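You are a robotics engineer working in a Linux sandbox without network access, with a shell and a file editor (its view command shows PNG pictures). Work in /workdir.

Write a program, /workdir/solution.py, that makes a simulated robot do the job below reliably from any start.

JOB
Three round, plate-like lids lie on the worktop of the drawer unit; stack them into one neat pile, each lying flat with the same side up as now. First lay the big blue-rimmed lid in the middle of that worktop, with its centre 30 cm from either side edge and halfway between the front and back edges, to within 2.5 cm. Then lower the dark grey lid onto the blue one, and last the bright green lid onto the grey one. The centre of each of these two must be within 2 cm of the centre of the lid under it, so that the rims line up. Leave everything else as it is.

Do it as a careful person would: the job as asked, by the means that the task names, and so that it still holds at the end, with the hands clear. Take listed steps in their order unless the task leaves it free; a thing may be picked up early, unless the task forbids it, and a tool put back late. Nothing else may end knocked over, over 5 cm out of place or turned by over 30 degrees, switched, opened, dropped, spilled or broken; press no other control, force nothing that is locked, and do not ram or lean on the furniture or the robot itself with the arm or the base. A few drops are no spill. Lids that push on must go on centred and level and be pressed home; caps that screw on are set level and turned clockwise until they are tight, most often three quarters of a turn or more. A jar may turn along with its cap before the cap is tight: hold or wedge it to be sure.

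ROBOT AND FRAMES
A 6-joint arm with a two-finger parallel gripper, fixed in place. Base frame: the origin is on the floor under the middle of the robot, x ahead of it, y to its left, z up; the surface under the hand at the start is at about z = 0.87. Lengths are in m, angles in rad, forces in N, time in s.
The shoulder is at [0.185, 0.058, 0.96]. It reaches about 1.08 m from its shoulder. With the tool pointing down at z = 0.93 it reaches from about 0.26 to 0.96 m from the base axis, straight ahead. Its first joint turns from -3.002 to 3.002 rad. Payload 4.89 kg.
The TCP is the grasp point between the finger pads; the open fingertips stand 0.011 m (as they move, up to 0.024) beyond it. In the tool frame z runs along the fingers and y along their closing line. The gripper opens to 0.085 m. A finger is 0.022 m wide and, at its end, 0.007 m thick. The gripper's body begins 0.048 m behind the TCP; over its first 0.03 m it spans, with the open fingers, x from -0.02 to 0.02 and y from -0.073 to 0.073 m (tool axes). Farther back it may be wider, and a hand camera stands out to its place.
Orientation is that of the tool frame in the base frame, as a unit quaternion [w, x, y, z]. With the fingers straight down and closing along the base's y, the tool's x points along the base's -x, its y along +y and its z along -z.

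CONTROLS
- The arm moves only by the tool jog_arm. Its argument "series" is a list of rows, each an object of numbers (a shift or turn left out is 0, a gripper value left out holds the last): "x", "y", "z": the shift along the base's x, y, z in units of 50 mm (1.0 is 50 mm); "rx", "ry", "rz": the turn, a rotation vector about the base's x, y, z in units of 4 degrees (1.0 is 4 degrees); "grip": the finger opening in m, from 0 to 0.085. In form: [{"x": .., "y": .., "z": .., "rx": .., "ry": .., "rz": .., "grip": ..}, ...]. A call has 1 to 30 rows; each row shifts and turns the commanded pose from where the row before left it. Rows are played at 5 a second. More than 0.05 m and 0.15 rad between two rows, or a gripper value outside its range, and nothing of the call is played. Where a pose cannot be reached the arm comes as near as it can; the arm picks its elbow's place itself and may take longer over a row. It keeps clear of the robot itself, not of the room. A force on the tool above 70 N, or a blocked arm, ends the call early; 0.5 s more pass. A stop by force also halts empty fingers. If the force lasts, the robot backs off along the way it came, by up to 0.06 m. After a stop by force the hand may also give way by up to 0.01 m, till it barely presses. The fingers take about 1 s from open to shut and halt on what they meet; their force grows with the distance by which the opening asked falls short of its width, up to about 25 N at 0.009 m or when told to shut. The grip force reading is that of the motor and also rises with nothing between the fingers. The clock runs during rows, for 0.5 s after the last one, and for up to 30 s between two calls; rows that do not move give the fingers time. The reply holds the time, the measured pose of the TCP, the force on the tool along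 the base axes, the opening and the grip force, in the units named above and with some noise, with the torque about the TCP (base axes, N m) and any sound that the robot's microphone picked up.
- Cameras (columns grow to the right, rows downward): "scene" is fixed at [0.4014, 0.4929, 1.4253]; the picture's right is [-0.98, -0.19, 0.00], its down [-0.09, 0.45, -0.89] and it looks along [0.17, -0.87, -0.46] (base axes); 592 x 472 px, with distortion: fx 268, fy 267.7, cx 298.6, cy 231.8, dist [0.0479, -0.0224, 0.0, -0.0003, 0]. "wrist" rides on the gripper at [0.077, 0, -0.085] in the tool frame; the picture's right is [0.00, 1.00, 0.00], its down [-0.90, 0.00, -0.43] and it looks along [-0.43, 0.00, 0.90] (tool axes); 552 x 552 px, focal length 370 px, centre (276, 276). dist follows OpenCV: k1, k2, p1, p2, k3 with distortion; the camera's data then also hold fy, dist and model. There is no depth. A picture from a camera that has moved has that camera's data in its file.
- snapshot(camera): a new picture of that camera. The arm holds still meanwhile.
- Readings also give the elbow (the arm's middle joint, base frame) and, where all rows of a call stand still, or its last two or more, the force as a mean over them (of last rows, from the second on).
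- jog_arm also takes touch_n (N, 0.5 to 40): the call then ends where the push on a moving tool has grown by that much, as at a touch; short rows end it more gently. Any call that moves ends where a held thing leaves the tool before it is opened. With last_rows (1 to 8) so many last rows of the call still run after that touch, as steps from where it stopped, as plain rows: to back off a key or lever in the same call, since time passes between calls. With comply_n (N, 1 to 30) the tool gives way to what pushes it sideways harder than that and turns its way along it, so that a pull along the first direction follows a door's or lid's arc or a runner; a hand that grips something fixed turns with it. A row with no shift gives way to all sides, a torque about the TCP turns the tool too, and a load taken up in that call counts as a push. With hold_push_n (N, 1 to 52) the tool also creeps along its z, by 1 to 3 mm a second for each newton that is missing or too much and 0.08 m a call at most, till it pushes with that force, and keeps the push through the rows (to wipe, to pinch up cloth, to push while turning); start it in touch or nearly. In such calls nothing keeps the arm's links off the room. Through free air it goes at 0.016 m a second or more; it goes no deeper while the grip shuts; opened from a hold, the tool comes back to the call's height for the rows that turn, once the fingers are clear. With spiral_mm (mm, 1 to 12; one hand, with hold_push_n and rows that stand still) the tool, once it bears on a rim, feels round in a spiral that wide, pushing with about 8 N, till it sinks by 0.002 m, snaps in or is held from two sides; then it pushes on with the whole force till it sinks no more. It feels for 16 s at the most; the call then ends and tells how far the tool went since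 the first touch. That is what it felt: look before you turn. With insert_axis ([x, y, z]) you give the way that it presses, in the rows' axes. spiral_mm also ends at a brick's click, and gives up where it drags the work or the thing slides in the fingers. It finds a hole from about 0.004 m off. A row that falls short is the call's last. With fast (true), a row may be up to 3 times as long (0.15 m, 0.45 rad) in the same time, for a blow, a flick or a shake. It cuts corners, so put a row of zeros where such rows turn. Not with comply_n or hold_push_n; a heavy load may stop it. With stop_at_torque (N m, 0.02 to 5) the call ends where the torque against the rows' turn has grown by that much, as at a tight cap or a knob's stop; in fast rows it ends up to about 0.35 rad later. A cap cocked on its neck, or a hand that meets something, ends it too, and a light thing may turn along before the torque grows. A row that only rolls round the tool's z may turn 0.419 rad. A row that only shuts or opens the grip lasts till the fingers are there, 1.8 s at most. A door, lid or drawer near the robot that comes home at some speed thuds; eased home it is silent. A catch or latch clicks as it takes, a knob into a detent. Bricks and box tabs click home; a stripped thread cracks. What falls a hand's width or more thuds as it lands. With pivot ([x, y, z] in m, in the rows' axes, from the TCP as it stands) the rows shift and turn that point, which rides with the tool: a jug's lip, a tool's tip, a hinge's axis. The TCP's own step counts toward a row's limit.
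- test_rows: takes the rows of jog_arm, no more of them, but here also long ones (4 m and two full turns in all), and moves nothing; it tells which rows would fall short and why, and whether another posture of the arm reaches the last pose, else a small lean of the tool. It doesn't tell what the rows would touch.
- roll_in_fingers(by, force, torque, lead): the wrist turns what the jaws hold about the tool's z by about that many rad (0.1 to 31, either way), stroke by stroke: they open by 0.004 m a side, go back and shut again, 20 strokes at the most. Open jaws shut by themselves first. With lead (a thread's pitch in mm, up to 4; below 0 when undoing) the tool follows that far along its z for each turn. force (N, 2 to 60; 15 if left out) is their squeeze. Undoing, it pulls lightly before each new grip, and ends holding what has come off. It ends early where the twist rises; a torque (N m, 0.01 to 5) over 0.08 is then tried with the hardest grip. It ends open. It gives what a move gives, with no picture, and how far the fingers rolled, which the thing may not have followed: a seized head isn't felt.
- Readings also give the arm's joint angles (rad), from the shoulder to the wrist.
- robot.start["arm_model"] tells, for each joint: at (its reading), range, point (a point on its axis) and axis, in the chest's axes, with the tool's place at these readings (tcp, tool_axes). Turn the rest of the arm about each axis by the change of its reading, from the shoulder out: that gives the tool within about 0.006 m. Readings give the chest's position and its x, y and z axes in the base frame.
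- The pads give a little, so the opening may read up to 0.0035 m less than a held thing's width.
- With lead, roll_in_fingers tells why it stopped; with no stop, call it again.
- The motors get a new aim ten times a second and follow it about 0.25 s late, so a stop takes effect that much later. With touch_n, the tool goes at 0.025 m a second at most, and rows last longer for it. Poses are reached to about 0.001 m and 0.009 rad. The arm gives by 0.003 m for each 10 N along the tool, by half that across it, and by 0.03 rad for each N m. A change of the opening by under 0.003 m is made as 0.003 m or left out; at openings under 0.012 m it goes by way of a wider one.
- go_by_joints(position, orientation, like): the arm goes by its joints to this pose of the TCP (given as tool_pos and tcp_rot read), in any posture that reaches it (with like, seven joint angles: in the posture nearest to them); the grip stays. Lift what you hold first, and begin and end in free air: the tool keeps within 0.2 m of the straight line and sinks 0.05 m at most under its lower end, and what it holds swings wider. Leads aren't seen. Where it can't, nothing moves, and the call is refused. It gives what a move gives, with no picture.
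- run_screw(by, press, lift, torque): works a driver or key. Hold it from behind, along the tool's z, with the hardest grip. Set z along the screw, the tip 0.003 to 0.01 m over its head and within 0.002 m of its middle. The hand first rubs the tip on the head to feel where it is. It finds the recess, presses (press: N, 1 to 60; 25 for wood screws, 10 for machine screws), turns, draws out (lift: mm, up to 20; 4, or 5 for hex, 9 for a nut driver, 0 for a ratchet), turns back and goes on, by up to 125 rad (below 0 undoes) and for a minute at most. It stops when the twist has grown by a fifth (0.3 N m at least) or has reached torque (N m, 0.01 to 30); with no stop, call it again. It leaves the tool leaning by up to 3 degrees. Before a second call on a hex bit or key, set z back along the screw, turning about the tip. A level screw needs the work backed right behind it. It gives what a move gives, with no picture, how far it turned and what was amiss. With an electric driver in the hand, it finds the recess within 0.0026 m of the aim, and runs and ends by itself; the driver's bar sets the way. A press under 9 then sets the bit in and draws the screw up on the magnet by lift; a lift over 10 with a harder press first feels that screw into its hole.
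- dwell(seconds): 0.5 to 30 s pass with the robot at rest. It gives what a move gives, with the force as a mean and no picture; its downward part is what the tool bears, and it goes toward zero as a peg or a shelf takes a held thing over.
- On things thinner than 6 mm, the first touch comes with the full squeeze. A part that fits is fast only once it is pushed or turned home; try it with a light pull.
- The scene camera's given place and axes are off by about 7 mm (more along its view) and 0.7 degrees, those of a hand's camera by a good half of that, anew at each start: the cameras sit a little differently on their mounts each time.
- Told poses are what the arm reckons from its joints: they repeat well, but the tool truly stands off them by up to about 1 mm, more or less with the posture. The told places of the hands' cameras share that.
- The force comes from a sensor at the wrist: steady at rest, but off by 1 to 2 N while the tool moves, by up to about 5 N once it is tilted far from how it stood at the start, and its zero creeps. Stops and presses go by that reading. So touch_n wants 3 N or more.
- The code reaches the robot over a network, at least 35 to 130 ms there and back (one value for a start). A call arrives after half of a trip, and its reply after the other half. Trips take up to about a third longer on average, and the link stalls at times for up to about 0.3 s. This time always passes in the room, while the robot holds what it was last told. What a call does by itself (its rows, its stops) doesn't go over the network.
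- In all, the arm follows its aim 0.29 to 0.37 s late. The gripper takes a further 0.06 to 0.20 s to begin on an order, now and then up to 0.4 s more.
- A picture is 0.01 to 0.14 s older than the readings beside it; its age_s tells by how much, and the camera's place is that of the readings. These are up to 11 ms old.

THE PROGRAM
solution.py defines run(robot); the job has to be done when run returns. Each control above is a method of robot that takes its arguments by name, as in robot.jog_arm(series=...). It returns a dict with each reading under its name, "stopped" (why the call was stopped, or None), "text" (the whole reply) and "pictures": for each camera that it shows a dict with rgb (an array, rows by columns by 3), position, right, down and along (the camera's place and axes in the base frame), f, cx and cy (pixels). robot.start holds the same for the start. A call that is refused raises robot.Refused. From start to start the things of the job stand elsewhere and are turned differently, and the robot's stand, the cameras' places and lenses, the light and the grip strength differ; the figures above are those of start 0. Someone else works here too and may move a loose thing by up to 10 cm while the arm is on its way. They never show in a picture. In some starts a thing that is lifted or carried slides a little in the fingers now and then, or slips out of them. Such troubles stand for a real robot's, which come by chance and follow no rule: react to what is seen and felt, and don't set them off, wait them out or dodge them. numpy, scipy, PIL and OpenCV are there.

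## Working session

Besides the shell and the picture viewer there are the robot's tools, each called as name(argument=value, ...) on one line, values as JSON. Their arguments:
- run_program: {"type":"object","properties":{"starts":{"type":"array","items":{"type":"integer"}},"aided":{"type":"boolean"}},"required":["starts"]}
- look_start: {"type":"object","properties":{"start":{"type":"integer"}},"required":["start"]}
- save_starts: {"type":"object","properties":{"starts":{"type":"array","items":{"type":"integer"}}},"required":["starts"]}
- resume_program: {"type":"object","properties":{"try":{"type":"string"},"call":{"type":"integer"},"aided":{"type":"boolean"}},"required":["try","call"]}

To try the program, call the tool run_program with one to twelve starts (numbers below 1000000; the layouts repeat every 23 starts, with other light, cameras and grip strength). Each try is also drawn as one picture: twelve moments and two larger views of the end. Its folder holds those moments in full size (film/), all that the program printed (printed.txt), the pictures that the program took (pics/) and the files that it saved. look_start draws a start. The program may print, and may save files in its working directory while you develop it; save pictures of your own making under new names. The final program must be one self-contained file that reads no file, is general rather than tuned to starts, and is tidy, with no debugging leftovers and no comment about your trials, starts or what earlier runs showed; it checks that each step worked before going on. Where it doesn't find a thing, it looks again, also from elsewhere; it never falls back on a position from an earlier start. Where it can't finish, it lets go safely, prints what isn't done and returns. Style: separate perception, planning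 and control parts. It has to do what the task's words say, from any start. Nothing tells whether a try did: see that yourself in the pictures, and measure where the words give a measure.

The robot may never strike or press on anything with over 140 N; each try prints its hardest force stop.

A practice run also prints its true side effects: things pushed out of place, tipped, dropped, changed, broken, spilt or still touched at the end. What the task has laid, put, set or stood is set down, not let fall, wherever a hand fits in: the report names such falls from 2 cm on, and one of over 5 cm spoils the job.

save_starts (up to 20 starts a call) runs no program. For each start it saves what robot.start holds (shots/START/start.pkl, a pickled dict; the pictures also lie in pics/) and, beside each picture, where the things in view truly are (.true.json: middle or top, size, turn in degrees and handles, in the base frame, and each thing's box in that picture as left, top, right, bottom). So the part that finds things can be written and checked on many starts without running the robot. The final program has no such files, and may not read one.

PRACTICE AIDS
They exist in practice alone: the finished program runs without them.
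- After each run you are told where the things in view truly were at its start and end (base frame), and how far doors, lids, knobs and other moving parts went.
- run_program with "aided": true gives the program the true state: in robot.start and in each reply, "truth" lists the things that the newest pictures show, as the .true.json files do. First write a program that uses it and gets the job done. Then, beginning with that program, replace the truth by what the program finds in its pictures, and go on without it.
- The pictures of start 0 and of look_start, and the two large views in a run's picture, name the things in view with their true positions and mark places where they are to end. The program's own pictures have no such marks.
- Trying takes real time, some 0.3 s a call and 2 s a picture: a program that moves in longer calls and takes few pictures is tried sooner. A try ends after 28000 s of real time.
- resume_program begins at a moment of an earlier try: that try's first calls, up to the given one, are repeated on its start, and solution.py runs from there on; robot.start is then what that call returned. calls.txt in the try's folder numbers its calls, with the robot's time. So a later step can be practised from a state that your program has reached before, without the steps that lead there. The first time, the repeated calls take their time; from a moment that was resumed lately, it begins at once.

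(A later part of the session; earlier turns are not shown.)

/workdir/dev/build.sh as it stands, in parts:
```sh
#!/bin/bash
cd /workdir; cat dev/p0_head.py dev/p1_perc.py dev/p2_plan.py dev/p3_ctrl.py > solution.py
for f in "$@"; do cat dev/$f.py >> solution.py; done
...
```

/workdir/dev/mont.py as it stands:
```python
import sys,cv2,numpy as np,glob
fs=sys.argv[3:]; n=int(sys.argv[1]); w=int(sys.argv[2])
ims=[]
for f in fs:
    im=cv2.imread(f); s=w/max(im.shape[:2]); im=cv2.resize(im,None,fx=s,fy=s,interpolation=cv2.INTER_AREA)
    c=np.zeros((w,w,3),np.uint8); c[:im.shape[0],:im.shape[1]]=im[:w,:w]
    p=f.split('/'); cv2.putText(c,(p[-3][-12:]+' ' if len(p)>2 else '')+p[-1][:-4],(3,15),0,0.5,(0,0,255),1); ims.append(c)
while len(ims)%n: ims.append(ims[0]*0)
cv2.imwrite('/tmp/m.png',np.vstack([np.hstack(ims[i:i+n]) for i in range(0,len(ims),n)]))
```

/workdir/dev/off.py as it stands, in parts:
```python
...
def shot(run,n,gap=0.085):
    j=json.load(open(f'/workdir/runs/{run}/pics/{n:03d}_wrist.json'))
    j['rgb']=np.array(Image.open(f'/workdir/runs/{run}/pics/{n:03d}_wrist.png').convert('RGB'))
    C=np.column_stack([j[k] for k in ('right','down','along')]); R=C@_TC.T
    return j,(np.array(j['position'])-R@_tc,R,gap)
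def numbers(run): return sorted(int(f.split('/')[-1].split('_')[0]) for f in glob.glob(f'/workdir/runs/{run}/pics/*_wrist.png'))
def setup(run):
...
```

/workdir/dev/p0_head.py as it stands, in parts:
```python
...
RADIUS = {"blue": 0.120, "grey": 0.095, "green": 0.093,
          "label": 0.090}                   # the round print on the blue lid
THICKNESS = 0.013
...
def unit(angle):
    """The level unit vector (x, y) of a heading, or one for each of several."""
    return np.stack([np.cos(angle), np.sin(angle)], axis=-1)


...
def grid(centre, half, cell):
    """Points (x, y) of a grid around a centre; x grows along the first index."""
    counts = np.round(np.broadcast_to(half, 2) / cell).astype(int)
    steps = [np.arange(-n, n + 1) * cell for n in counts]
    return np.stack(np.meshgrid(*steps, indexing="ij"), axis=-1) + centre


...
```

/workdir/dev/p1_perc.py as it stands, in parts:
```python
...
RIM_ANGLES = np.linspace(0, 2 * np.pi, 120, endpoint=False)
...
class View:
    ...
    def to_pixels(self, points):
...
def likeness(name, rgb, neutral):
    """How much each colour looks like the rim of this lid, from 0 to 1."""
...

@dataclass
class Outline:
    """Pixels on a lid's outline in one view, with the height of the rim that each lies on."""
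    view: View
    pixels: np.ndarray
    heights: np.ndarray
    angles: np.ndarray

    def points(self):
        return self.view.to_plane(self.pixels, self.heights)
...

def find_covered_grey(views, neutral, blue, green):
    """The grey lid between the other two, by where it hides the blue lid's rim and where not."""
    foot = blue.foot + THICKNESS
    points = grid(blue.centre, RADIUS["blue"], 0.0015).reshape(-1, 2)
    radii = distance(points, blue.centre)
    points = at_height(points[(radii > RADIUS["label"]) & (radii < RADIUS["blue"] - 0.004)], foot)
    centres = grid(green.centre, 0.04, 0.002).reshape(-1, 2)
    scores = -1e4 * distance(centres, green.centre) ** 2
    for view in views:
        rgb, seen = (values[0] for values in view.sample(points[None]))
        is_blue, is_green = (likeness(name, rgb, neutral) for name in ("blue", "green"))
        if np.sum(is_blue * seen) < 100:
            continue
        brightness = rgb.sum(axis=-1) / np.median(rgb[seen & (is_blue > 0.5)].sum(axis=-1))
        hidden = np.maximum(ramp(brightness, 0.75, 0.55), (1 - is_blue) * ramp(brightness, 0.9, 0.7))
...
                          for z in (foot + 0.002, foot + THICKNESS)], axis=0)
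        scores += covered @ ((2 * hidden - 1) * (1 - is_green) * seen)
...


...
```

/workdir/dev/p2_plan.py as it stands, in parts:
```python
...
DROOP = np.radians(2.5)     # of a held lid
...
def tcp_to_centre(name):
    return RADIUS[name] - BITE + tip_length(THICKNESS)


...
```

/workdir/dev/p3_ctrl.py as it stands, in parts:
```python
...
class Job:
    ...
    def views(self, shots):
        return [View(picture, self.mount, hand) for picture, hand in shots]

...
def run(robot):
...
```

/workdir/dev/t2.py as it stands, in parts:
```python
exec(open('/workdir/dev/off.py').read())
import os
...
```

```bash
cd /workdir; grep -h "held" runs/017_start21/log.txt runs/017_start12/log.txt | cut -c1-200; grep -h survey runs/017_start21/log.txt runs/017_start12/log.txt | cut -c1-220; python3 - <<'EOF'
import json,glob,subprocess
fs=[]
for r in ('017_start21','017_start12'):
    for f in sorted(glob.glob(f'/workdir/runs/{r}/pics/*_wrist.json')):
        j=json.load(open(f))
        if j['position'][2]<0.97: fs.append(f[:-4]+'png')
print([f[-22:] for f in fs])
subprocess.run(['python3','dev/mont.py','4','350']+[f for i,f in enumerate(fs) if i%3!=2])
EOF
```

```text
  held blue 112.6 [([0.361, -0.416, 0.911], 11), ([0.515, -0.619, 0.876], 0), ([0.7, -0.147, 0.876], 0)]
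  held blue 116.0 [([0.561, -0.373, 0.914], 10), ([0.515, -0.619, 0.876], 0), ([0.7, -0.147, 0.876], 0)]
  held blue 117.5 [([0.56, -0.373, 0.906], 13), ([0.515, -0.619, 0.876], 0), ([0.7, -0.147, 0.876], 0)]
  held grey 184.9 [([0.551, -0.379, 0.876], 0), ([0.342, -0.424, 0.919], 10), ([0.7, -0.147, 0.876], 0)]
  held grey 188.5 [([0.551, -0.379, 0.876], 0), ([0.571, -0.367, 0.914], 12), ([0.7, -0.147, 0.876], 0)]
  held grey 190.0 [([0.551, -0.379, 0.876], 0), ([0.573, -0.367, 0.91], 12), ([0.7, -0.147, 0.876], 0)]
  held blue 110.0 [([0.361, -0.42, 0.912], 11), ([0.513, -0.621, 0.876], 0), ([0.726, -0.17, 0.876], 0)]
  held blue 113.4 [([0.551, -0.378, 0.906], 14), ([0.513, -0.621, 0.876], 0), ([0.726, -0.17, 0.876], 0)]
  held blue 114.8 [([0.549, -0.378, 0.904], 14), ([0.513, -0.621, 0.876], 0), ([0.726, -0.17, 0.876], 0)]
  held grey 200.4 [([0.548, -0.382, 0.876], 0), ([0.338, -0.426, 0.917], 12), ([0.726, -0.17, 0.876], 0)]
  held grey 204.0 [([0.548, -0.382, 0.876], 0), ([0.551, -0.382, 0.912], 14), ([0.726, -0.17, 0.876], 0)]
  held grey 205.5 [([0.548, -0.382, 0.876], 0), ([0.551, -0.383, 0.911], 13), ([0.726, -0.17, 0.876], 0)]
  survey t 42.5 z 0.8700 blue[ 0.409 -0.194]L0s0.96 grey[ 0.378 -0.536]L0s0.88 green[ 0.702 -0.142]L0s0.88 clutter 81 [ 0.809 -0.618] [0.41, -0.197, 0.876]t0 [0.38, -0.537, 0.876]t0 [0.7, -0.147, 0.876]t0
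  survey t 68.5 z 0.8705 blue[ 0.409 -0.194]L0s0.95 grey[ 0.515 -0.621]L0s0.80 green[ 0.702 -0.142]L0s0.91 clutter 81 [ 0.809 -0.618] [0.41, -0.197, 0.876]t0 [0.515, -0.619, 0.876]t0 [0.7, -0.147, 0.876]t0
  survey t 95.4 z 0.8707 blue[ 0.314 -0.424]L0s1.00 grey[ 0.515 -0.62 ]L0s0.79 green[ 0.701 -0.142]L0s0.88 clutter 82 [ 0.809 -0.618] [0.315, -0.425, 0.876]t0 [0.515, -0.619, 0.876]t0 [0.7, -0.147, 0.876]t0
  survey t 137.9 z 0.8707 blue[ 0.551 -0.377]L0s1.00 grey[ 0.515 -0.621]L0s0.80 green[ 0.702 -0.143]L0s0.89 clutter 82 [ 0.809 -0.618] [0.551, -0.379, 0.876]t0 [0.515, -0.619, 0.876]t0 [0.7, -0.147, 0.876]t0
  survey t 167.7 z 0.8707 blue[ 0.551 -0.377]L0s1.00 grey[ 0.293 -0.431]L0s0.98 green[ 0.702 -0.142]L0s0.87 clutter 82 [ 0.809 -0.618] [0.551, -0.379, 0.876]t0 [0.295, -0.432, 0.876]t0 [0.7, -0.147, 0.876]t0
  survey t 209.7 z 0.8707 blue[ 0.551 -0.377]L0s0.82 grey[ 0.567 -0.368]L1s0.97 green[ 0.702 -0.143]L0s0.88 clutter 81 [ 0.809 -0.618] [0.551, -0.379, 0.876]t0 [0.569, -0.37, 0.889]t0 [0.7, -0.147, 0.876]t0
  survey t 232.5 z 0.8707 blue[ 0.551 -0.377]L0s1.00 grey[ 0.549 -0.373]L1s0.95 green[ 0.701 -0.143]L0s0.93 clutter 82 [ 0.809 -0.618] [0.551, -0.379, 0.876]t0 [0.552, -0.375, 0.889]t0 [0.7, -0.147, 0.876]t0
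  survey t 268.8 z 0.8707 blue[ 0.551 -0.377]L0s1.00 grey[ 0.55  -0.374]L1s0.96 green[ 0.29  -0.426]L0s1.00 clutter 81 [ 0.809 -0.618] [0.551, -0.379, 0.876]t0 [0.552, -0.375, 0.889]t0 [0.292, -0.428, 0.876]t0
  survey t 42.9 z 0.8700 blue[ 0.438 -0.217]L0s0.96 grey[ 0.406 -0.559]L0s0.93 green[ 0.73  -0.168]L0s1.00 clutter 37 [ 0.821 -0.642] [0.436, -0.22, 0.876]t0 [0.406, -0.56, 0.876]t0 [0.726, -0.17, 0.876]t0
  survey t 67.0 z 0.8707 blue[ 0.437 -0.217]L0s0.95 grey[ 0.514 -0.622]L0s0.82 green[ 0.729 -0.167]L0s1.00 clutter 39 [ 0.82  -0.642] [0.436, -0.22, 0.876]t0 [0.513, -0.621, 0.876]t0 [0.726, -0.17, 0.876]t0
  survey t 93.4 z 0.8706 blue[ 0.314 -0.428]L0s1.00 grey[ 0.515 -0.622]L0s0.83 green[ 0.729 -0.169]L0s1.00 clutter 37 [ 0.821 -0.642] [0.314, -0.429, 0.876]t0 [0.513, -0.621, 0.876]t0 [0.726, -0.17, 0.876]t0
  survey t 133.7 z 0.8706 blue[ 0.496 -0.397]L0s1.00 grey[ 0.515 -0.622]L0s0.81 green[ 0.729 -0.168]L0s1.00 clutter 40 [ 0.821 -0.641] [0.496, -0.399, 0.876]t0 [0.513, -0.621, 0.876]t0 [0.726, -0.17, 0.876]t0
  survey t 155.5 z 0.8706 blue[ 0.549 -0.38 ]L0s1.00 grey[ 0.514 -0.622]L0s0.81 green[ 0.728 -0.167]L0s1.00 clutter 38 [ 0.82  -0.642] [0.548, -0.382, 0.876]t0 [0.513, -0.621, 0.876]t0 [0.726, -0.17, 0.876]t0
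  survey t 183.8 z 0.8706 blue[ 0.549 -0.38 ]L0s1.00 grey[ 0.293 -0.431]L0s1.00 green[ 0.729 -0.167]L0s1.00 clutter 37 [ 0.821 -0.642] [0.548, -0.382, 0.876]t0 [0.294, -0.433, 0.876]t0 [0.726, -0.17, 0.876]t0
  survey t 224.6 z 0.8706 blue[ 0.547 -0.381]L0s1.00 grey[ 0.536 -0.391]L1s1.00 green[ 0.728 -0.167]L0s1.00 clutter 37 [ 0.821 -0.642] [0.546, -0.383, 0.876]t0 [0.536, -0.393, 0.889]t0 [0.726, -0.17, 0.876]t0
  survey t 246.1 z 0.8706 blue[ 0.548 -0.38 ]L0s1.00 grey[ 0.546 -0.379]L1s1.00 green[ 0.729 -0.167]L0s1.00 clutter 37 [ 0.821 -0.642] [0.547, -0.382, 0.876]t0 [0.545, -0.382, 0.889]t0 [0.726, -0.17, 0.876]t0
['t21/pics/088_wrist.png', 't21/pics/090_wrist.png', 't21/pics/092_wrist.png', 't21/pics/143_wrist.png', 't21/pics/145_wrist.png', 't21/pics/147_wrist.png', 't12/pics/088_wrist.png', 't12/pics/090_wrist.png', 't12/pics/092_wrist.png', 't12/pics/164_wrist.png', 't12/pics/166_wrist.png', 't12/pics/168_wrist.png']
```

View /tmp/m.png

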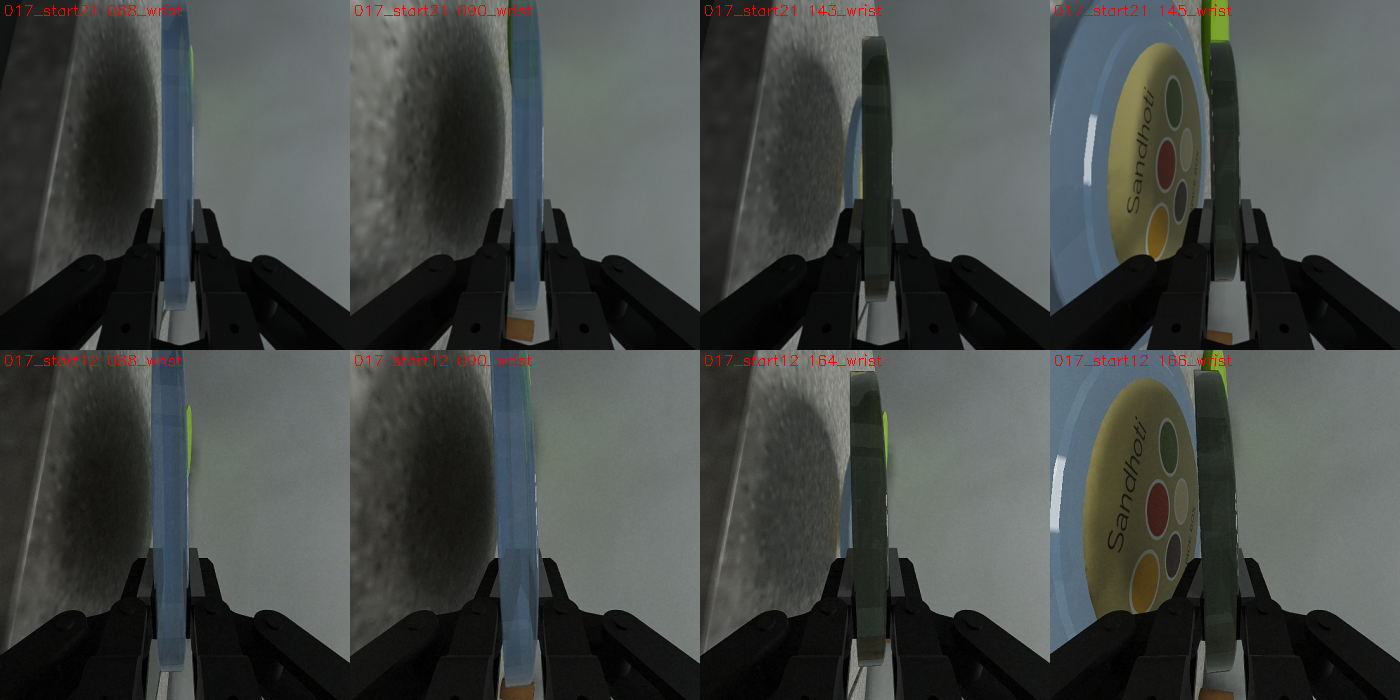

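```bash
cd /workdir; python3 - <<'EOF'
p=open('dev/p0_head.py').read()
p+='''@dataclass
class Hold:
    """How a lid sits in the fingers: its centre from the TCP, and the angle by which it hangs."""
    ahead: float
    aside: float
    droop: float


'''
open('dev/p0_head.py','w').write(p)
p=open('dev/p1_perc.py').read()
p=p.replace('''def find_covered_grey''','''def measure_hold(name, view, neutral, tcp, tool, expected):
    """Fits the outline of a held lid, which the hand's camera sees edge on."""
    weights = 2 * likeness(name, cv2.GaussianBlur(view.rgb, (0, 0), 1.5), neutral).astype(np.float32) - 1
    rims = np.array([(x, y, z) for x, z in RADIUS[name] * unit(RIM_ANGLES[::2])
                     for y in (-THICKNESS / 2, THICKNESS / 2)])

    def merit(hold):
        hanging = tool @ Rotation.from_rotvec([hold.droop, 0, 0]).as_matrix()
        pixels = view.to_pixels(tcp + (rims + [hold.aside, 0, hold.ahead]) @ hanging.T)
        mask = np.zeros(weights.shape, np.uint8)
        cv2.fillConvexPoly(mask, cv2.convexHull(np.round(pixels).astype(np.int32)), 1)
        return weights[mask > 0].sum() - 5e5 * ((hold.ahead - expected.ahead) ** 2 + hold.aside ** 2)

    best = expected
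    for span, cell in ((0.032, 0.004), (0.006, 0.001)):
        best = max((Hold(best.ahead, best.aside, droop) for droop in np.radians(np.arange(-4, 35, 0.5))), key=merit)
        best = max((Hold(ahead, aside, best.droop)
                    for ahead, aside in grid((best.ahead, best.aside), span, cell).reshape(-1, 2)), key=merit)
    return best


def find_covered_grey''')
open('dev/p1_perc.py','w').write(p)
EOF
cat > dev/t3.py <<'EOF'
exec(open('/workdir/dev/off.py').read())
import time,os
ims=[]
for run in sys.argv[1:]:
    job=setup(run)
    H=[l.split(' ',5) for l in open(f'/workdir/runs/{run}/log.txt') if l.startswith('  held')]
    ns=[n for n in numbers(run) if json.load(open(f'/workdir/runs/{run}/pics/{n:03d}_wrist.json'))['position'][2]<0.97]
    for h,n in zip(H,ns):
        name=h[3]; T=eval(h[5][:h[5].rindex(']')+1]); s=shot(run,n,0.0125); tcp,tool,_=s[1]; v=job.views([s])[0]
        c,t=max(T,key=lambda c:c[1]+c[0][2]); loc=(np.array(c)-tcp)@tool
        t0=time.time(); m=measure_hold(name,v,job.neutral,tcp,tool,Hold(tcp_to_centre(name),0,DROOP)); dt=time.time()-t0
        print(run[-3:],n,name,'true ahead %.0f aside %.0f droop %.1f'%(1000*(np.hypot(loc[1],loc[2])-tcp_to_centre(name)),1000*loc[0],np.degrees(np.arctan2(-loc[1],loc[2]))),'| est %.0f %.0f %.1f'%(1000*(m.ahead-tcp_to_centre(name)),1000*m.aside,np.degrees(m.droop)),'%.1fs'%dt)
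        lk=likeness(name,cv2.GaussianBlur(v.rgb,(0,0),1.5),job.neutral); im=np.repeat((lk*200).astype(np.uint8)[...,None],3,2).copy()
        rims = np.array([(x, y, z) for x, z in RADIUS[name] * unit(RIM_ANGLES[::2]) for y in (-THICKNESS / 2, THICKNESS / 2)])
        px=v.to_pixels(tcp+(rims+[m.aside,0,m.ahead])@(tool@Rotation.from_rotvec([m.droop,0,0]).as_matrix()).T)
        cv2.polylines(im,[cv2.convexHull(np.round(px).astype(np.int32))],True,(255,0,0),1)
        ims.append(im[:,150:380])
ims=ims[:12]; ims+=[ims[0]*0]*(12-len(ims))
Image.fromarray(np.vstack([np.hstack(ims[:6]),np.hstack(ims[6:])])).save('/tmp/m.png')
EOF
python3 dev/t3.py 017_start21 017_start12
```

```text
t21 88 blue true ahead -0 aside -3 droop 1.9 | est 1 -1 0.5 0.2s
t21 90 blue true ahead -0 aside -4 droop 1.8 | est 1 -1 0.5 0.2s
t21 92 blue true ahead -1 aside -3 droop 1.9 | est 4 -5 0.0 0.2s
t21 143 grey true ahead 1 aside -4 droop 2.3 | est 20 -4 -1.5 0.2s
t21 145 grey true ahead 16 aside -4 droop 3.6 | est 19 -1 2.0 0.2s
t21 147 grey true ahead 17 aside -5 droop 2.3 | est 29 -2 -1.0 0.2s
t12 88 blue true ahead -3 aside -2 droop 2.1 | est 11 -5 -3.0 0.2s
t12 90 blue true ahead -12 aside -1 droop 7.6 | est -12 2 6.0 0.2s
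t12 92 blue true ahead -13 aside -0 droop 5.2 | est -12 2 3.5 0.2s
t12 164 grey true ahead -5 aside -3 droop 4.4 | est 16 -6 -2.5 0.2s
t12 166 grey true ahead -8 aside -4 droop 8.2 | est 9 0 -2.5 0.2s
t12 168 grey true ahead -7 aside -3 droop 3.8 | est 13 -4 -3.5 0.2s
```

View /tmp/m.png

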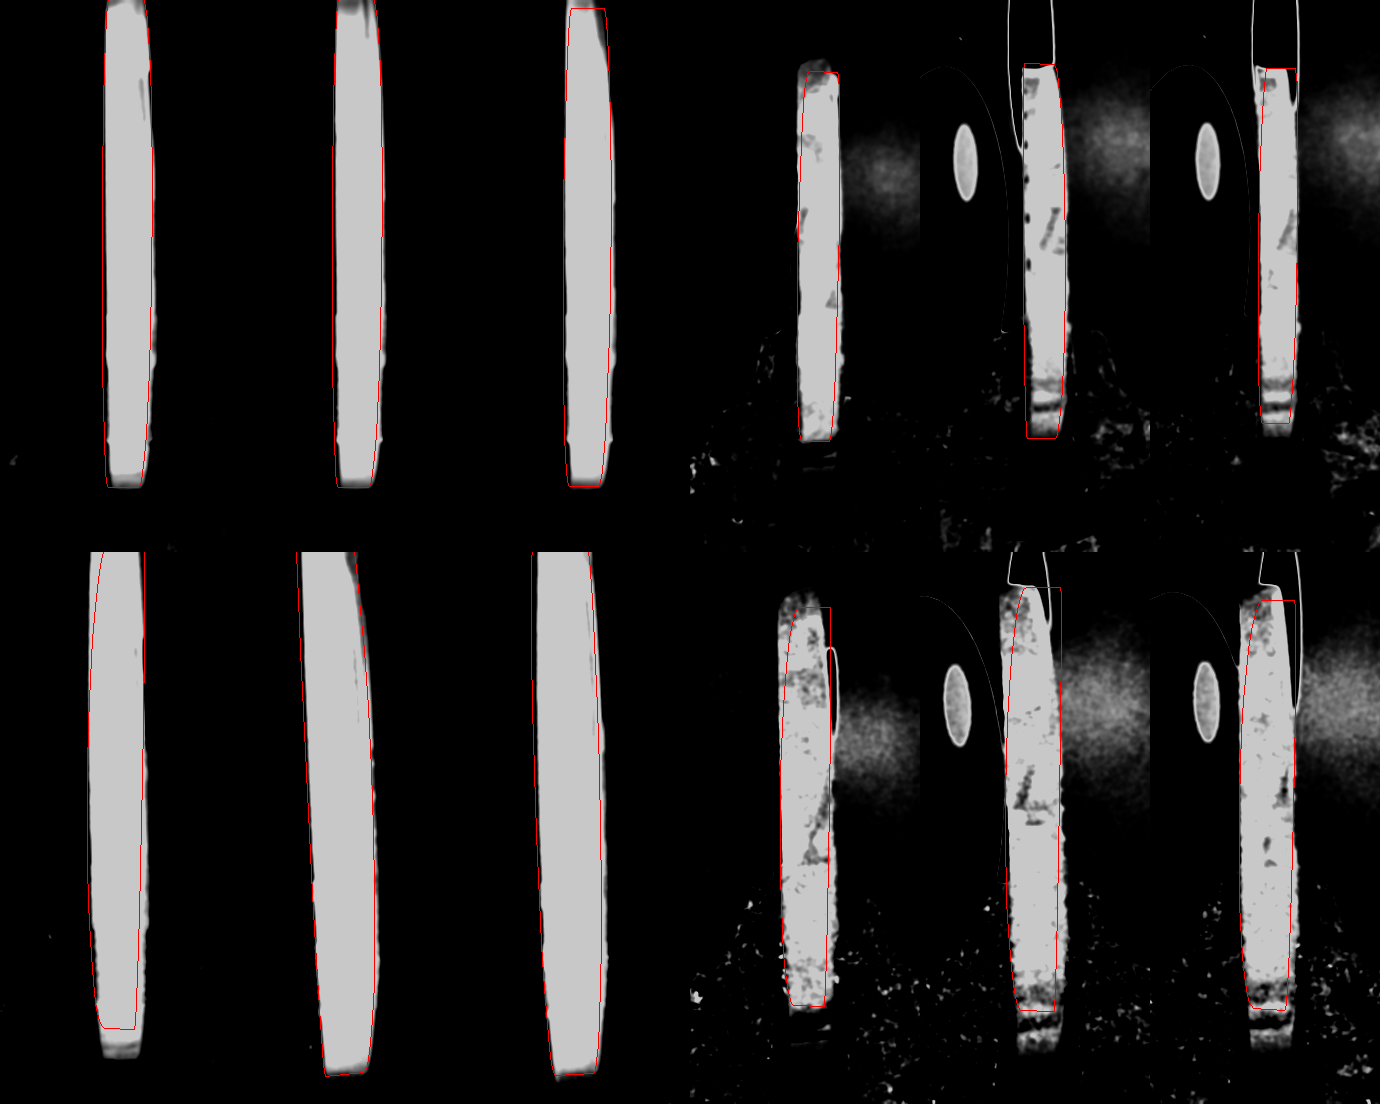

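```bash
cd /workdir && cat dev/build.sh && wc -l dev/p*.py && cat dev/p0_head.py
```

```text
#!/bin/bash
cd /workdir; cat dev/p0_head.py dev/p1_perc.py dev/p2_plan.py dev/p3_ctrl.py > solution.py
for f in "$@"; do cat dev/$f.py >> solution.py; done
python3 -c "import ast;ast.parse(open('solution.py').read())"
   80 dev/p0_head.py
  355 dev/p1_perc.py
  256 dev/p2_plan.py
  327 dev/p3_ctrl.py
 1018 total
"""Stack the blue, the grey and the green lid in the middle of the drawer unit's worktop.

The lids are too wide for the gripper, so each is slid over the front edge, pinched by its
faces, carried low and set down far edge first. The program looks again after every action
and takes its next action from what it sees.
"""
from dataclasses import dataclass

import cv2
import numpy as np
from scipy.optimize import least_squares
from scipy.signal import fftconvolve
from scipy.sparse import coo_matrix
from scipy.sparse.csgraph import dijkstra
from scipy.spatial import KDTree
from scipy.spatial.distance import cdist
from scipy.spatial.transform import Rotation

# The things of the job (m).
LIDS = ("blue", "grey", "green")            # from the bottom of the pile to its top
RADIUS = {"blue": 0.120, "grey": 0.095, "green": 0.093,
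          "label": 0.090}                   # the round print on the blue lid
THICKNESS = 0.013
WORKTOP_HALF = np.array([0.292, 0.300])     # half its depth, half its width
WORKTOP_HEIGHT = 0.87                       # nominal; the first touch refines it

UP = np.array([0.0, 0.0, 1.0])


def tip_length(gap):
    """How far the fingertips stand beyond the TCP at this opening."""
    return np.interp(gap, [0.0, 0.02, 0.05, 0.085], [0.023, 0.023, 0.020, 0.011])


def unit(angle):
    """The level unit vector (x, y) of a heading, or one for each of several."""
    return np.stack([np.cos(angle), np.sin(angle)], axis=-1)


def at_height(xy, z):
    xy = np.asarray(xy, float)
    return np.concatenate([xy, np.broadcast_to(z, xy.shape[:-1])[..., None]], axis=-1)


def distance(a, b):
    return np.linalg.norm(np.asarray(a) - np.asarray(b), axis=-1)


def grid(centre, half, cell):
    """Points (x, y) of a grid around a centre; x grows along the first index."""
    counts = np.round(np.broadcast_to(half, 2) / cell).astype(int)
    steps = [np.arange(-n, n + 1) * cell for n in counts]
    return np.stack(np.meshgrid(*steps, indexing="ij"), axis=-1) + centre


@dataclass
class Worktop:
    """Its own coordinates run from the centre to the back and to the left."""
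    centre: np.ndarray
    heading: float

    @property
    def axes(self):
        return unit(self.heading + np.array([0.0, np.pi / 2]))

    def to_base(self, local):
        return self.centre + np.asarray(local) @ self.axes

    def to_local(self, xy):
        return (np.asarray(xy) - self.centre) @ self.axes.T


@dataclass
class Hold:
    """How a lid sits in the fingers: its centre from the TCP, and the angle by which it hangs."""
    ahead: float
    aside: float
    droop: float
```

```bash
cd /workdir && cat dev/p1_perc.py
```

```text
# ======================================================================================
# Perception
# ======================================================================================

RIM_ANGLES = np.linspace(0, 2 * np.pi, 120, endpoint=False)
EDGE_NORMALS = np.array([[1.0, 0.0], [-1.0, 0.0], [0.0, 1.0], [0.0, -1.0]])
CLEAR_SHARE = 0.33          # of a rim: enough to have found a lid
PARTIAL_SHARE = 0.15        # of a rim: enough where the lid is known to be near


def ramp(value, zero, one):
    return np.clip((value - zero) / (one - zero), 0.0, 1.0)


class View:
    """A picture and its camera. The mount is the camera's true shift and turn in its own axes."""

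    def __init__(self, picture, mount=np.zeros(6), hand=None):
        self.picture = picture
        self.rgb = cv2.GaussianBlur(np.asarray(picture["rgb"], np.float32), (0, 0), 0.8)
        self.focal = np.array([picture["f"], picture.get("fy", picture["f"])], float)
        self.middle = np.array([picture["cx"], picture["cy"]], float)
        self.set_mount(mount)
        self.clear = np.ones(self.rgb.shape[:2], np.float32)
        if hand is not None:
            self.clear[self.hand_mask(*hand)] = 0.0

    def set_mount(self, mount):
        told = np.column_stack([self.picture[axis] for axis in ("right", "down", "along")])
        self.position = np.asarray(self.picture["position"], float) + told @ mount[:3]
        self.axes = told @ Rotation.from_rotvec(mount[3:]).as_matrix()

    def rays(self, pixels):
        """Base directions through pixels of the hand's camera, which has no distortion."""
        return at_height((pixels - self.middle) / self.focal, 1.0) @ self.axes.T

    def to_plane(self, pixels, z):
        rays = self.rays(pixels)
        return self.position[:2] + rays[..., :2] * ((z - self.position[2]) / rays[..., 2])[..., None]

    def to_pixels(self, points):
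        local = (points - self.position) @ self.axes
        depth = np.maximum(local[..., 2], 1e-3)
        x, y = local[..., 0] / depth, local[..., 1] / depth
        k1, k2, p1, p2, k3 = self.picture.get("dist", np.zeros(5))
        r2 = x * x + y * y
        gain = 1 + r2 * (k1 + r2 * (k2 + r2 * k3))
        bent = np.stack([x * gain + 2 * p1 * x * y + p2 * (r2 + 2 * x * x),
                         y * gain + 2 * p2 * x * y + p1 * (r2 + 2 * y * y)], axis=-1)
        return np.where((r2 < 2.5)[..., None], bent * self.focal + self.middle, -10.0)

    def sample(self, points):
        """Colours at a two-dimensional array of base points, and which of them are in view."""
        pixels = self.to_pixels(points).astype(np.float32)
        return (cv2.remap(self.rgb, pixels, None, cv2.INTER_LINEAR, borderMode=cv2.BORDER_REPLICATE),
                cv2.remap(self.clear, pixels, None, cv2.INTER_LINEAR) > 0.99)

    def hand_mask(self, tcp, tool, gap):
        """The pixels whose rays meet one of a few boxes around the gripper."""
        rows, columns = self.rgb.shape[:2]
        pixels = np.stack(np.meshgrid(np.arange(1.5, columns, 4), np.arange(1.5, rows, 4)), axis=-1)
        rays = self.rays(pixels) @ tool + 1e-9
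        origin = (self.position - tcp) @ tool
        inner, tip = gap / 2 - 0.003, tip_length(gap) + 0.004
        boxes = [((-0.020, -0.078, -0.15), (0.020, 0.078, -0.048))]
        for side in (-1, 1):
            boxes.append(((-0.014, side * inner, -0.05), (0.014, side * (inner + 0.022), tip)))
            boxes.append(((-0.022, side * inner, -0.06), (0.022, side * 0.078, tip - 0.040)))
        mask = np.zeros(pixels.shape[:2], np.uint8)
        for box in boxes:
            hits = (np.array(box)[:, None, None, :] - origin) / rays
            mask |= hits.min(axis=0).max(axis=-1) < hits.max(axis=0).min(axis=-1)
        return cv2.resize(mask, (columns, rows), interpolation=cv2.INTER_NEAREST) > 0


def neutral_colour(views):
    """The colour that grey has in these pictures; most of the room is grey."""
    pixels = np.concatenate([view.rgb[view.clear > 0][::7] for view in views]) + 1.0
    shares = np.median(pixels / pixels.sum(axis=1, keepdims=True), axis=0)
    return shares / shares.mean()


def likeness(name, rgb, neutral):
    """How much each colour looks like the rim of this lid, from 0 to 1."""
    balanced = rgb / neutral
    total = balanced.sum(axis=-1) + 10.0
    red, green, blue = np.moveaxis(balanced, -1, 0) / total
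    if name == "blue":
        return ramp(blue - red, 0.04, 0.10)
    if name == "label":
        return ramp(red - blue, 0.02, 0.08)
    if name == "green":
        return ramp(green - blue, 0.12, 0.25) * ramp(green - red, 0.04, 0.09)
    return (ramp(green - red, 0.012, 0.035) * ramp(green - blue, 0.0, 0.02)
            * ramp(green - blue, 0.16, 0.10))


def rim_scores(name, views, neutral, centre, half, top):
    """For a grid of centres: the share of this lid's rim that the pictures show there."""
    cell = 0.004
    points = grid(centre, half + RADIUS[name], cell)
    total, count = np.zeros(points.shape[:2]), np.zeros(points.shape[:2])
    for view in views:
        rgb, seen = view.sample(at_height(points, top))
        total += likeness(name, cv2.GaussianBlur(rgb, (0, 0), 0.7), neutral) * seen
        count += seen
    alike = total / np.maximum(count, 1)
    beyond = distance(grid((0, 0), RADIUS[name] + 0.032, cell), (0, 0)) - RADIUS[name]
    inner, outer = (beyond > -0.020) & (beyond < -0.002), (beyond > 0.010) & (beyond < 0.028)
    return points, fftconvolve(alike, inner / inner.sum() - outer / outer.sum(), mode="same")


@dataclass
class Outline:
    """Pixels on a lid's outline in one view, with the height of the rim that each lies on."""
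    view: View
    pixels: np.ndarray
    heights: np.ndarray
    angles: np.ndarray

    def points(self):
        return self.view.to_plane(self.pixels, self.heights)

    def select(self, keep):
        return Outline(self.view, self.pixels[keep], self.heights[keep], self.angles[keep])


def trace_outline(name, view, neutral, centre, foot, reach):
    """Finds the outline within reach of where a lid with this centre would have it."""
    band = 4
    step = max(0.001, 0.6 * distance(view.position, at_height(centre, foot)) / view.focal[0])
    normals = unit(RIM_ANGLES)
    faces_camera = np.sum(normals * (view.position[:2] - centre), axis=1) > RADIUS[name]
    heights = np.where(faces_camera & (name in LIDS), foot, foot + THICKNESS)
    count = round(reach / step) + band
    radii = RADIUS[name] + step * np.arange(-count, count + 1)
    points = at_height(centre + normals[:, None] * radii[:, None], heights[:, None])
    rgb, seen = view.sample(points)

    bands = np.lib.stride_tricks.sliding_window_view(rgb, band, axis=1).mean(axis=-1)
    inside, outside = bands[:, :-band - 1], bands[:, band + 1:]
    contrast = np.linalg.norm(inside - outside, axis=-1) / (np.linalg.norm(inside + outside, axis=-1) + 20)
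    change = likeness(name, inside, neutral) - likeness(name, outside, neutral)
    strength = contrast * ramp(change, 0.1, 0.5) * (seen[:, :-2 * band] & seen[:, 2 * band:])
    best = strength.argmax(axis=1)
    rays = np.arange(len(best))
    outline = Outline(view, view.to_pixels(points[rays, best + band]), heights, RIM_ANGLES)
    keep = strength[rays, best] > 0.04
    if name == "grey":      # the blurred fringe of the green lid has the grey one's colour
        deeper, _ = view.sample(points[rays, best + band][:, None] - at_height(normals, 0.0)[:, None] * 7 * step)
        keep &= likeness("green", deeper[:, 0], neutral) < 0.3
    return outline.select(keep)


@dataclass
class Sighting:
    centre: np.ndarray
    foot: float             # the height of the lid's underside
    share: float = 0.0      # of the rim that was seen
    support: float = 0.0    # how many points of the outlines lie on the fitted circle
    outlines: tuple = ()


def fit_lid(name, views, neutral, centre, foot):
    """Fits the lid's circle to its outline near a guessed centre."""
    for reach, slack in ((0.018, 0.003), (0.008, 0.0015)):
        outlines = [trace_outline(name, view, neutral, centre, foot, reach) for view in views]
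        points = np.concatenate([outline.points() for outline in outlines])
        if len(points) < 12:
            return Sighting(centre, foot)
        centre = least_squares(lambda c: distance(points, c) - RADIUS[name], centre,
                               loss="cauchy", f_scale=slack, x_scale=0.01).x
    outlines = [o.select(abs(distance(o.points(), centre) - RADIUS[name]) < 0.004) for o in outlines]
    angles = np.unique(np.concatenate([outline.angles for outline in outlines]))
    support = np.exp(-((distance(points, centre) - RADIUS[name]) / 0.002) ** 2).sum()
    return Sighting(centre, foot, len(angles) / len(RIM_ANGLES), support, tuple(outlines))


def find_lid(name, views, neutral, centre, half, foot):
    """The best sighting of a lid within half (m) of a centre."""
    points, scores = rim_scores(name, views, neutral, centre, half, foot + THICKNESS)
    sightings = []
    for _ in range(3):
        guess = points.reshape(-1, 2)[scores.argmax()]
        sightings.append(fit_lid(name, views, neutral, guess, foot))
        scores[distance(points, guess) < 0.03] = -1.0
    return max(sightings, key=lambda sighting: sighting.support)


def calibrate_mount(views, neutral, lids):
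    """The mount of the hand's camera with which all outlines of each lid make one circle."""
    spread = np.array([0.005, 0.005, 0.008, 0.008, 0.008, 0.008])
    sightings = [(index, name, fit_lid(name, [view], neutral, lid.centre, lid.foot))
                 for index, (name, lid) in enumerate(lids.items()) for view in views]

    def errors(unknowns):
        mount, centres = unknowns[:6], unknowns[6:].reshape(-1, 2)
        for view in views:
            view.set_mount(mount)
        return np.concatenate(
            [2 * mount / spread]
            + [(distance(sighting.outlines[0].points(), centres[index]) - RADIUS[name]) / 0.001
               for index, name, sighting in sightings if sighting.share > 0.25])

    guess = np.concatenate([np.zeros(6)] + [lid.centre for lid in lids.values()])
    return least_squares(errors, guess, loss="soft_l1", x_scale=0.01).x[:6]


def overlap(name, centre, other, other_centre):
    return distance(centre, other_centre) < RADIUS[name] + RADIUS[other] - 0.008


def find_lids(views, neutral, centre, half, z):
    """The lids that these pictures show within half (m) of a centre, by name."""
    lids = {}
    for index, name in enumerate(LIDS):
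        sightings = [find_lid(name, views, neutral, centre, half, z + level * THICKNESS)
                     for level in range(index + 1)]
        raised = [sighting for sighting in sightings[1:]
                  if any(overlap(name, sighting.centre, other, lid.centre) for other, lid in lids.items())]
        best = max([sightings[0], *raised], key=lambda sighting: sighting.support)
        if best.share > CLEAR_SHARE:
            lids[name] = best
    return lids


def shortfall_of_lid(name, view, neutral, centre, top):
    """By how much a lid's colour fails to reach its rim on the worst side, as far as the view goes."""
    name = "label" if name == "blue" else name
    points = grid(centre, RADIUS[name], 0.002)
    rgb, seen = view.sample(at_height(points, top))
    expected = seen & (distance(points, centre) < RADIUS[name])
    alike = expected & (likeness(name, cv2.GaussianBlur(rgb, (0, 0), 0.7), neutral) > 0.5)
    reaches = [(points[cv2.erode(mask.astype(np.uint8), None) > 0] @ unit(RIM_ANGLES).T).max(axis=0, initial=-9)
               for mask in (expected, alike)]
    return (reaches[0] - reaches[1]).max()


def measure_hold(name, view, neutral, tcp, tool, expected):
    """Fits the outline of a held lid, which the hand's camera sees edge on."""
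    weights = 2 * likeness(name, cv2.GaussianBlur(view.rgb, (0, 0), 1.5), neutral).astype(np.float32) - 1
    rims = np.array([(x, y, z) for x, z in RADIUS[name] * unit(RIM_ANGLES[::2])
                     for y in (-THICKNESS / 2, THICKNESS / 2)])

    def merit(hold):
        hanging = tool @ Rotation.from_rotvec([hold.droop, 0, 0]).as_matrix()
        pixels = view.to_pixels(tcp + (rims + [hold.aside, 0, hold.ahead]) @ hanging.T)
        mask = np.zeros(weights.shape, np.uint8)
        cv2.fillConvexPoly(mask, cv2.convexHull(np.round(pixels).astype(np.int32)), 1)
        return weights[mask > 0].sum() - 5e5 * ((hold.ahead - expected.ahead) ** 2 + hold.aside ** 2)

    best = expected
    for span, cell in ((0.032, 0.004), (0.006, 0.001)):
        best = max((Hold(best.ahead, best.aside, droop) for droop in np.radians(np.arange(-4, 35, 0.5))), key=merit)
        best = max((Hold(ahead, aside, best.droop)
                    for ahead, aside in grid((best.ahead, best.aside), span, cell).reshape(-1, 2)), key=merit)
    return best


def find_covered_grey(views, neutral, blue, green):
    """The grey lid between the other two, by where it hides the blue lid's rim and where not."""
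    foot = blue.foot + THICKNESS
    points = grid(blue.centre, RADIUS["blue"], 0.0015).reshape(-1, 2)
    radii = distance(points, blue.centre)
    points = at_height(points[(radii > RADIUS["label"]) & (radii < RADIUS["blue"] - 0.004)], foot)
    centres = grid(green.centre, 0.04, 0.002).reshape(-1, 2)
    scores = -1e4 * distance(centres, green.centre) ** 2
    for view in views:
        rgb, seen = (values[0] for values in view.sample(points[None]))
        is_blue, is_green = (likeness(name, rgb, neutral) for name in ("blue", "green"))
        if np.sum(is_blue * seen) < 100:
            continue
        brightness = rgb.sum(axis=-1) / np.median(rgb[seen & (is_blue > 0.5)].sum(axis=-1))
        hidden = np.maximum(ramp(brightness, 0.75, 0.55), (1 - is_blue) * ramp(brightness, 0.9, 0.7))
        covered = np.any([cdist(centres, view.to_plane(view.to_pixels(points), z)) < RADIUS["grey"]
                          for z in (foot + 0.002, foot + THICKNESS)], axis=0)
        scores += covered @ ((2 * hidden - 1) * (1 - is_green) * seen)
    return Sighting(centres[scores.argmax()], foot)


def find_clutter(views, neutral, worktop, lids, z):
    """Points of the worktop where something coloured stands that is not a lid."""
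    points = worktop.to_base(grid((0, 0), WORKTOP_HALF - 0.01, 0.004))
    coloured, seen_at_all = np.ones(points.shape[:2], bool), np.zeros(points.shape[:2], bool)
    for view in views:
        rgb, seen = view.sample(at_height(points, z))
        balanced = rgb / neutral
        coloured &= ~seen | (np.ptp(balanced, axis=-1) > 0.3 * balanced.max(axis=-1) + 4)
        seen_at_all |= seen
    for name, lid in lids.items():
        coloured &= distance(points, lid.centre) > RADIUS[name] + 0.035
    blobs = cv2.morphologyEx((coloured & seen_at_all).astype(np.uint8), cv2.MORPH_OPEN, np.ones((3, 3)))
    return points[blobs > 0]


def edge_strengths(views, worktop, local, normal, z):
    """How much darker it gets just beyond these points of the worktop's plane; 0 where unseen."""
    total, count = 0.0, 0
    for view in views:
        inner, inner_seen = view.sample(at_height(worktop.to_base(local - 0.003 * normal), z))
        outer, outer_seen = view.sample(at_height(worktop.to_base(local + 0.003 * normal), z))
        seen = inner_seen & outer_seen
        fall = np.log((inner.mean(axis=-1) + 5) / (outer.mean(axis=-1) + 5))
        total, count = total + np.clip(fall, -0.3, 0.3) / 0.3 * seen, count + seen
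    return total / np.maximum(count, 1)


def guess_worktop(views, near, z):
    """The place near a point where a rectangle of the worktop's size has four clear edges."""
    cell = 0.004
    local = grid((0, 0), 0.6, cell)
    steps = np.round(WORKTOP_HALF / cell).astype(int)
    best_score, best = -np.inf, None
    for heading in np.radians(np.arange(-21, 21.1, 1.5)):
        frame = Worktop(near, heading)
        score = 0.0
        for normal in EDGE_NORMALS:
            window = np.where(normal == 0, 2 * steps + 1, 3)
            along = cv2.blur(edge_strengths(views, frame, local, normal, z), tuple(window[::-1].tolist()))
            score = score + np.sqrt(np.maximum(np.roll(along, (-normal * steps).astype(int), (0, 1)), 0))
        score[abs(local).max(axis=-1) > 0.28] = 0.0
        if score.max() > best_score:
            best_score = score.max()
            best = Worktop(frame.to_base(local.reshape(-1, 2)[score.argmax()]), heading)
    return best


def find_worktop(views, near, z):
    """Fits the worktop's four edges; None unless each of them shows."""
    rough = guess_worktop(views, near, z)
    offsets = np.arange(-0.014, 0.0141, 0.001)
    edges = []
    for normal in EDGE_NORMALS:
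        along = normal[::-1] * WORKTOP_HALF * np.linspace(-0.96, 0.96, 240)[:, None]
        local = (normal * WORKTOP_HALF + along)[:, None] + offsets[:, None] * normal
        strength = edge_strengths(views, rough, local, normal, z).reshape(24, 10, -1).mean(axis=1)
        strength = cv2.GaussianBlur(strength, (9, 1), 2)
        stretches = np.flatnonzero(strength.max(axis=1) > 0.3)
        if len(stretches) < 5:
            return None
        middles = local.reshape(24, 10, -1, 2).mean(axis=1)
        edges.append(rough.to_base(middles[stretches, strength[stretches].argmax(axis=1)]))

    def errors(unknowns):
        fitted = Worktop(unknowns[:2], unknowns[2])
        return np.concatenate([fitted.to_local(points) @ normal - abs(normal) @ unknowns[3:]
                               for points, normal in zip(edges, EDGE_NORMALS)])

    fit = least_squares(errors, [*rough.centre, rough.heading, *WORKTOP_HALF],
                        loss="cauchy", f_scale=0.002, x_scale=0.01)
    if np.median(abs(fit.fun)) > 0.003 or abs(fit.x[3:] - WORKTOP_HALF).max() > 0.008:
        return None
    return Worktop(fit.x[:2], fit.x[2])
```

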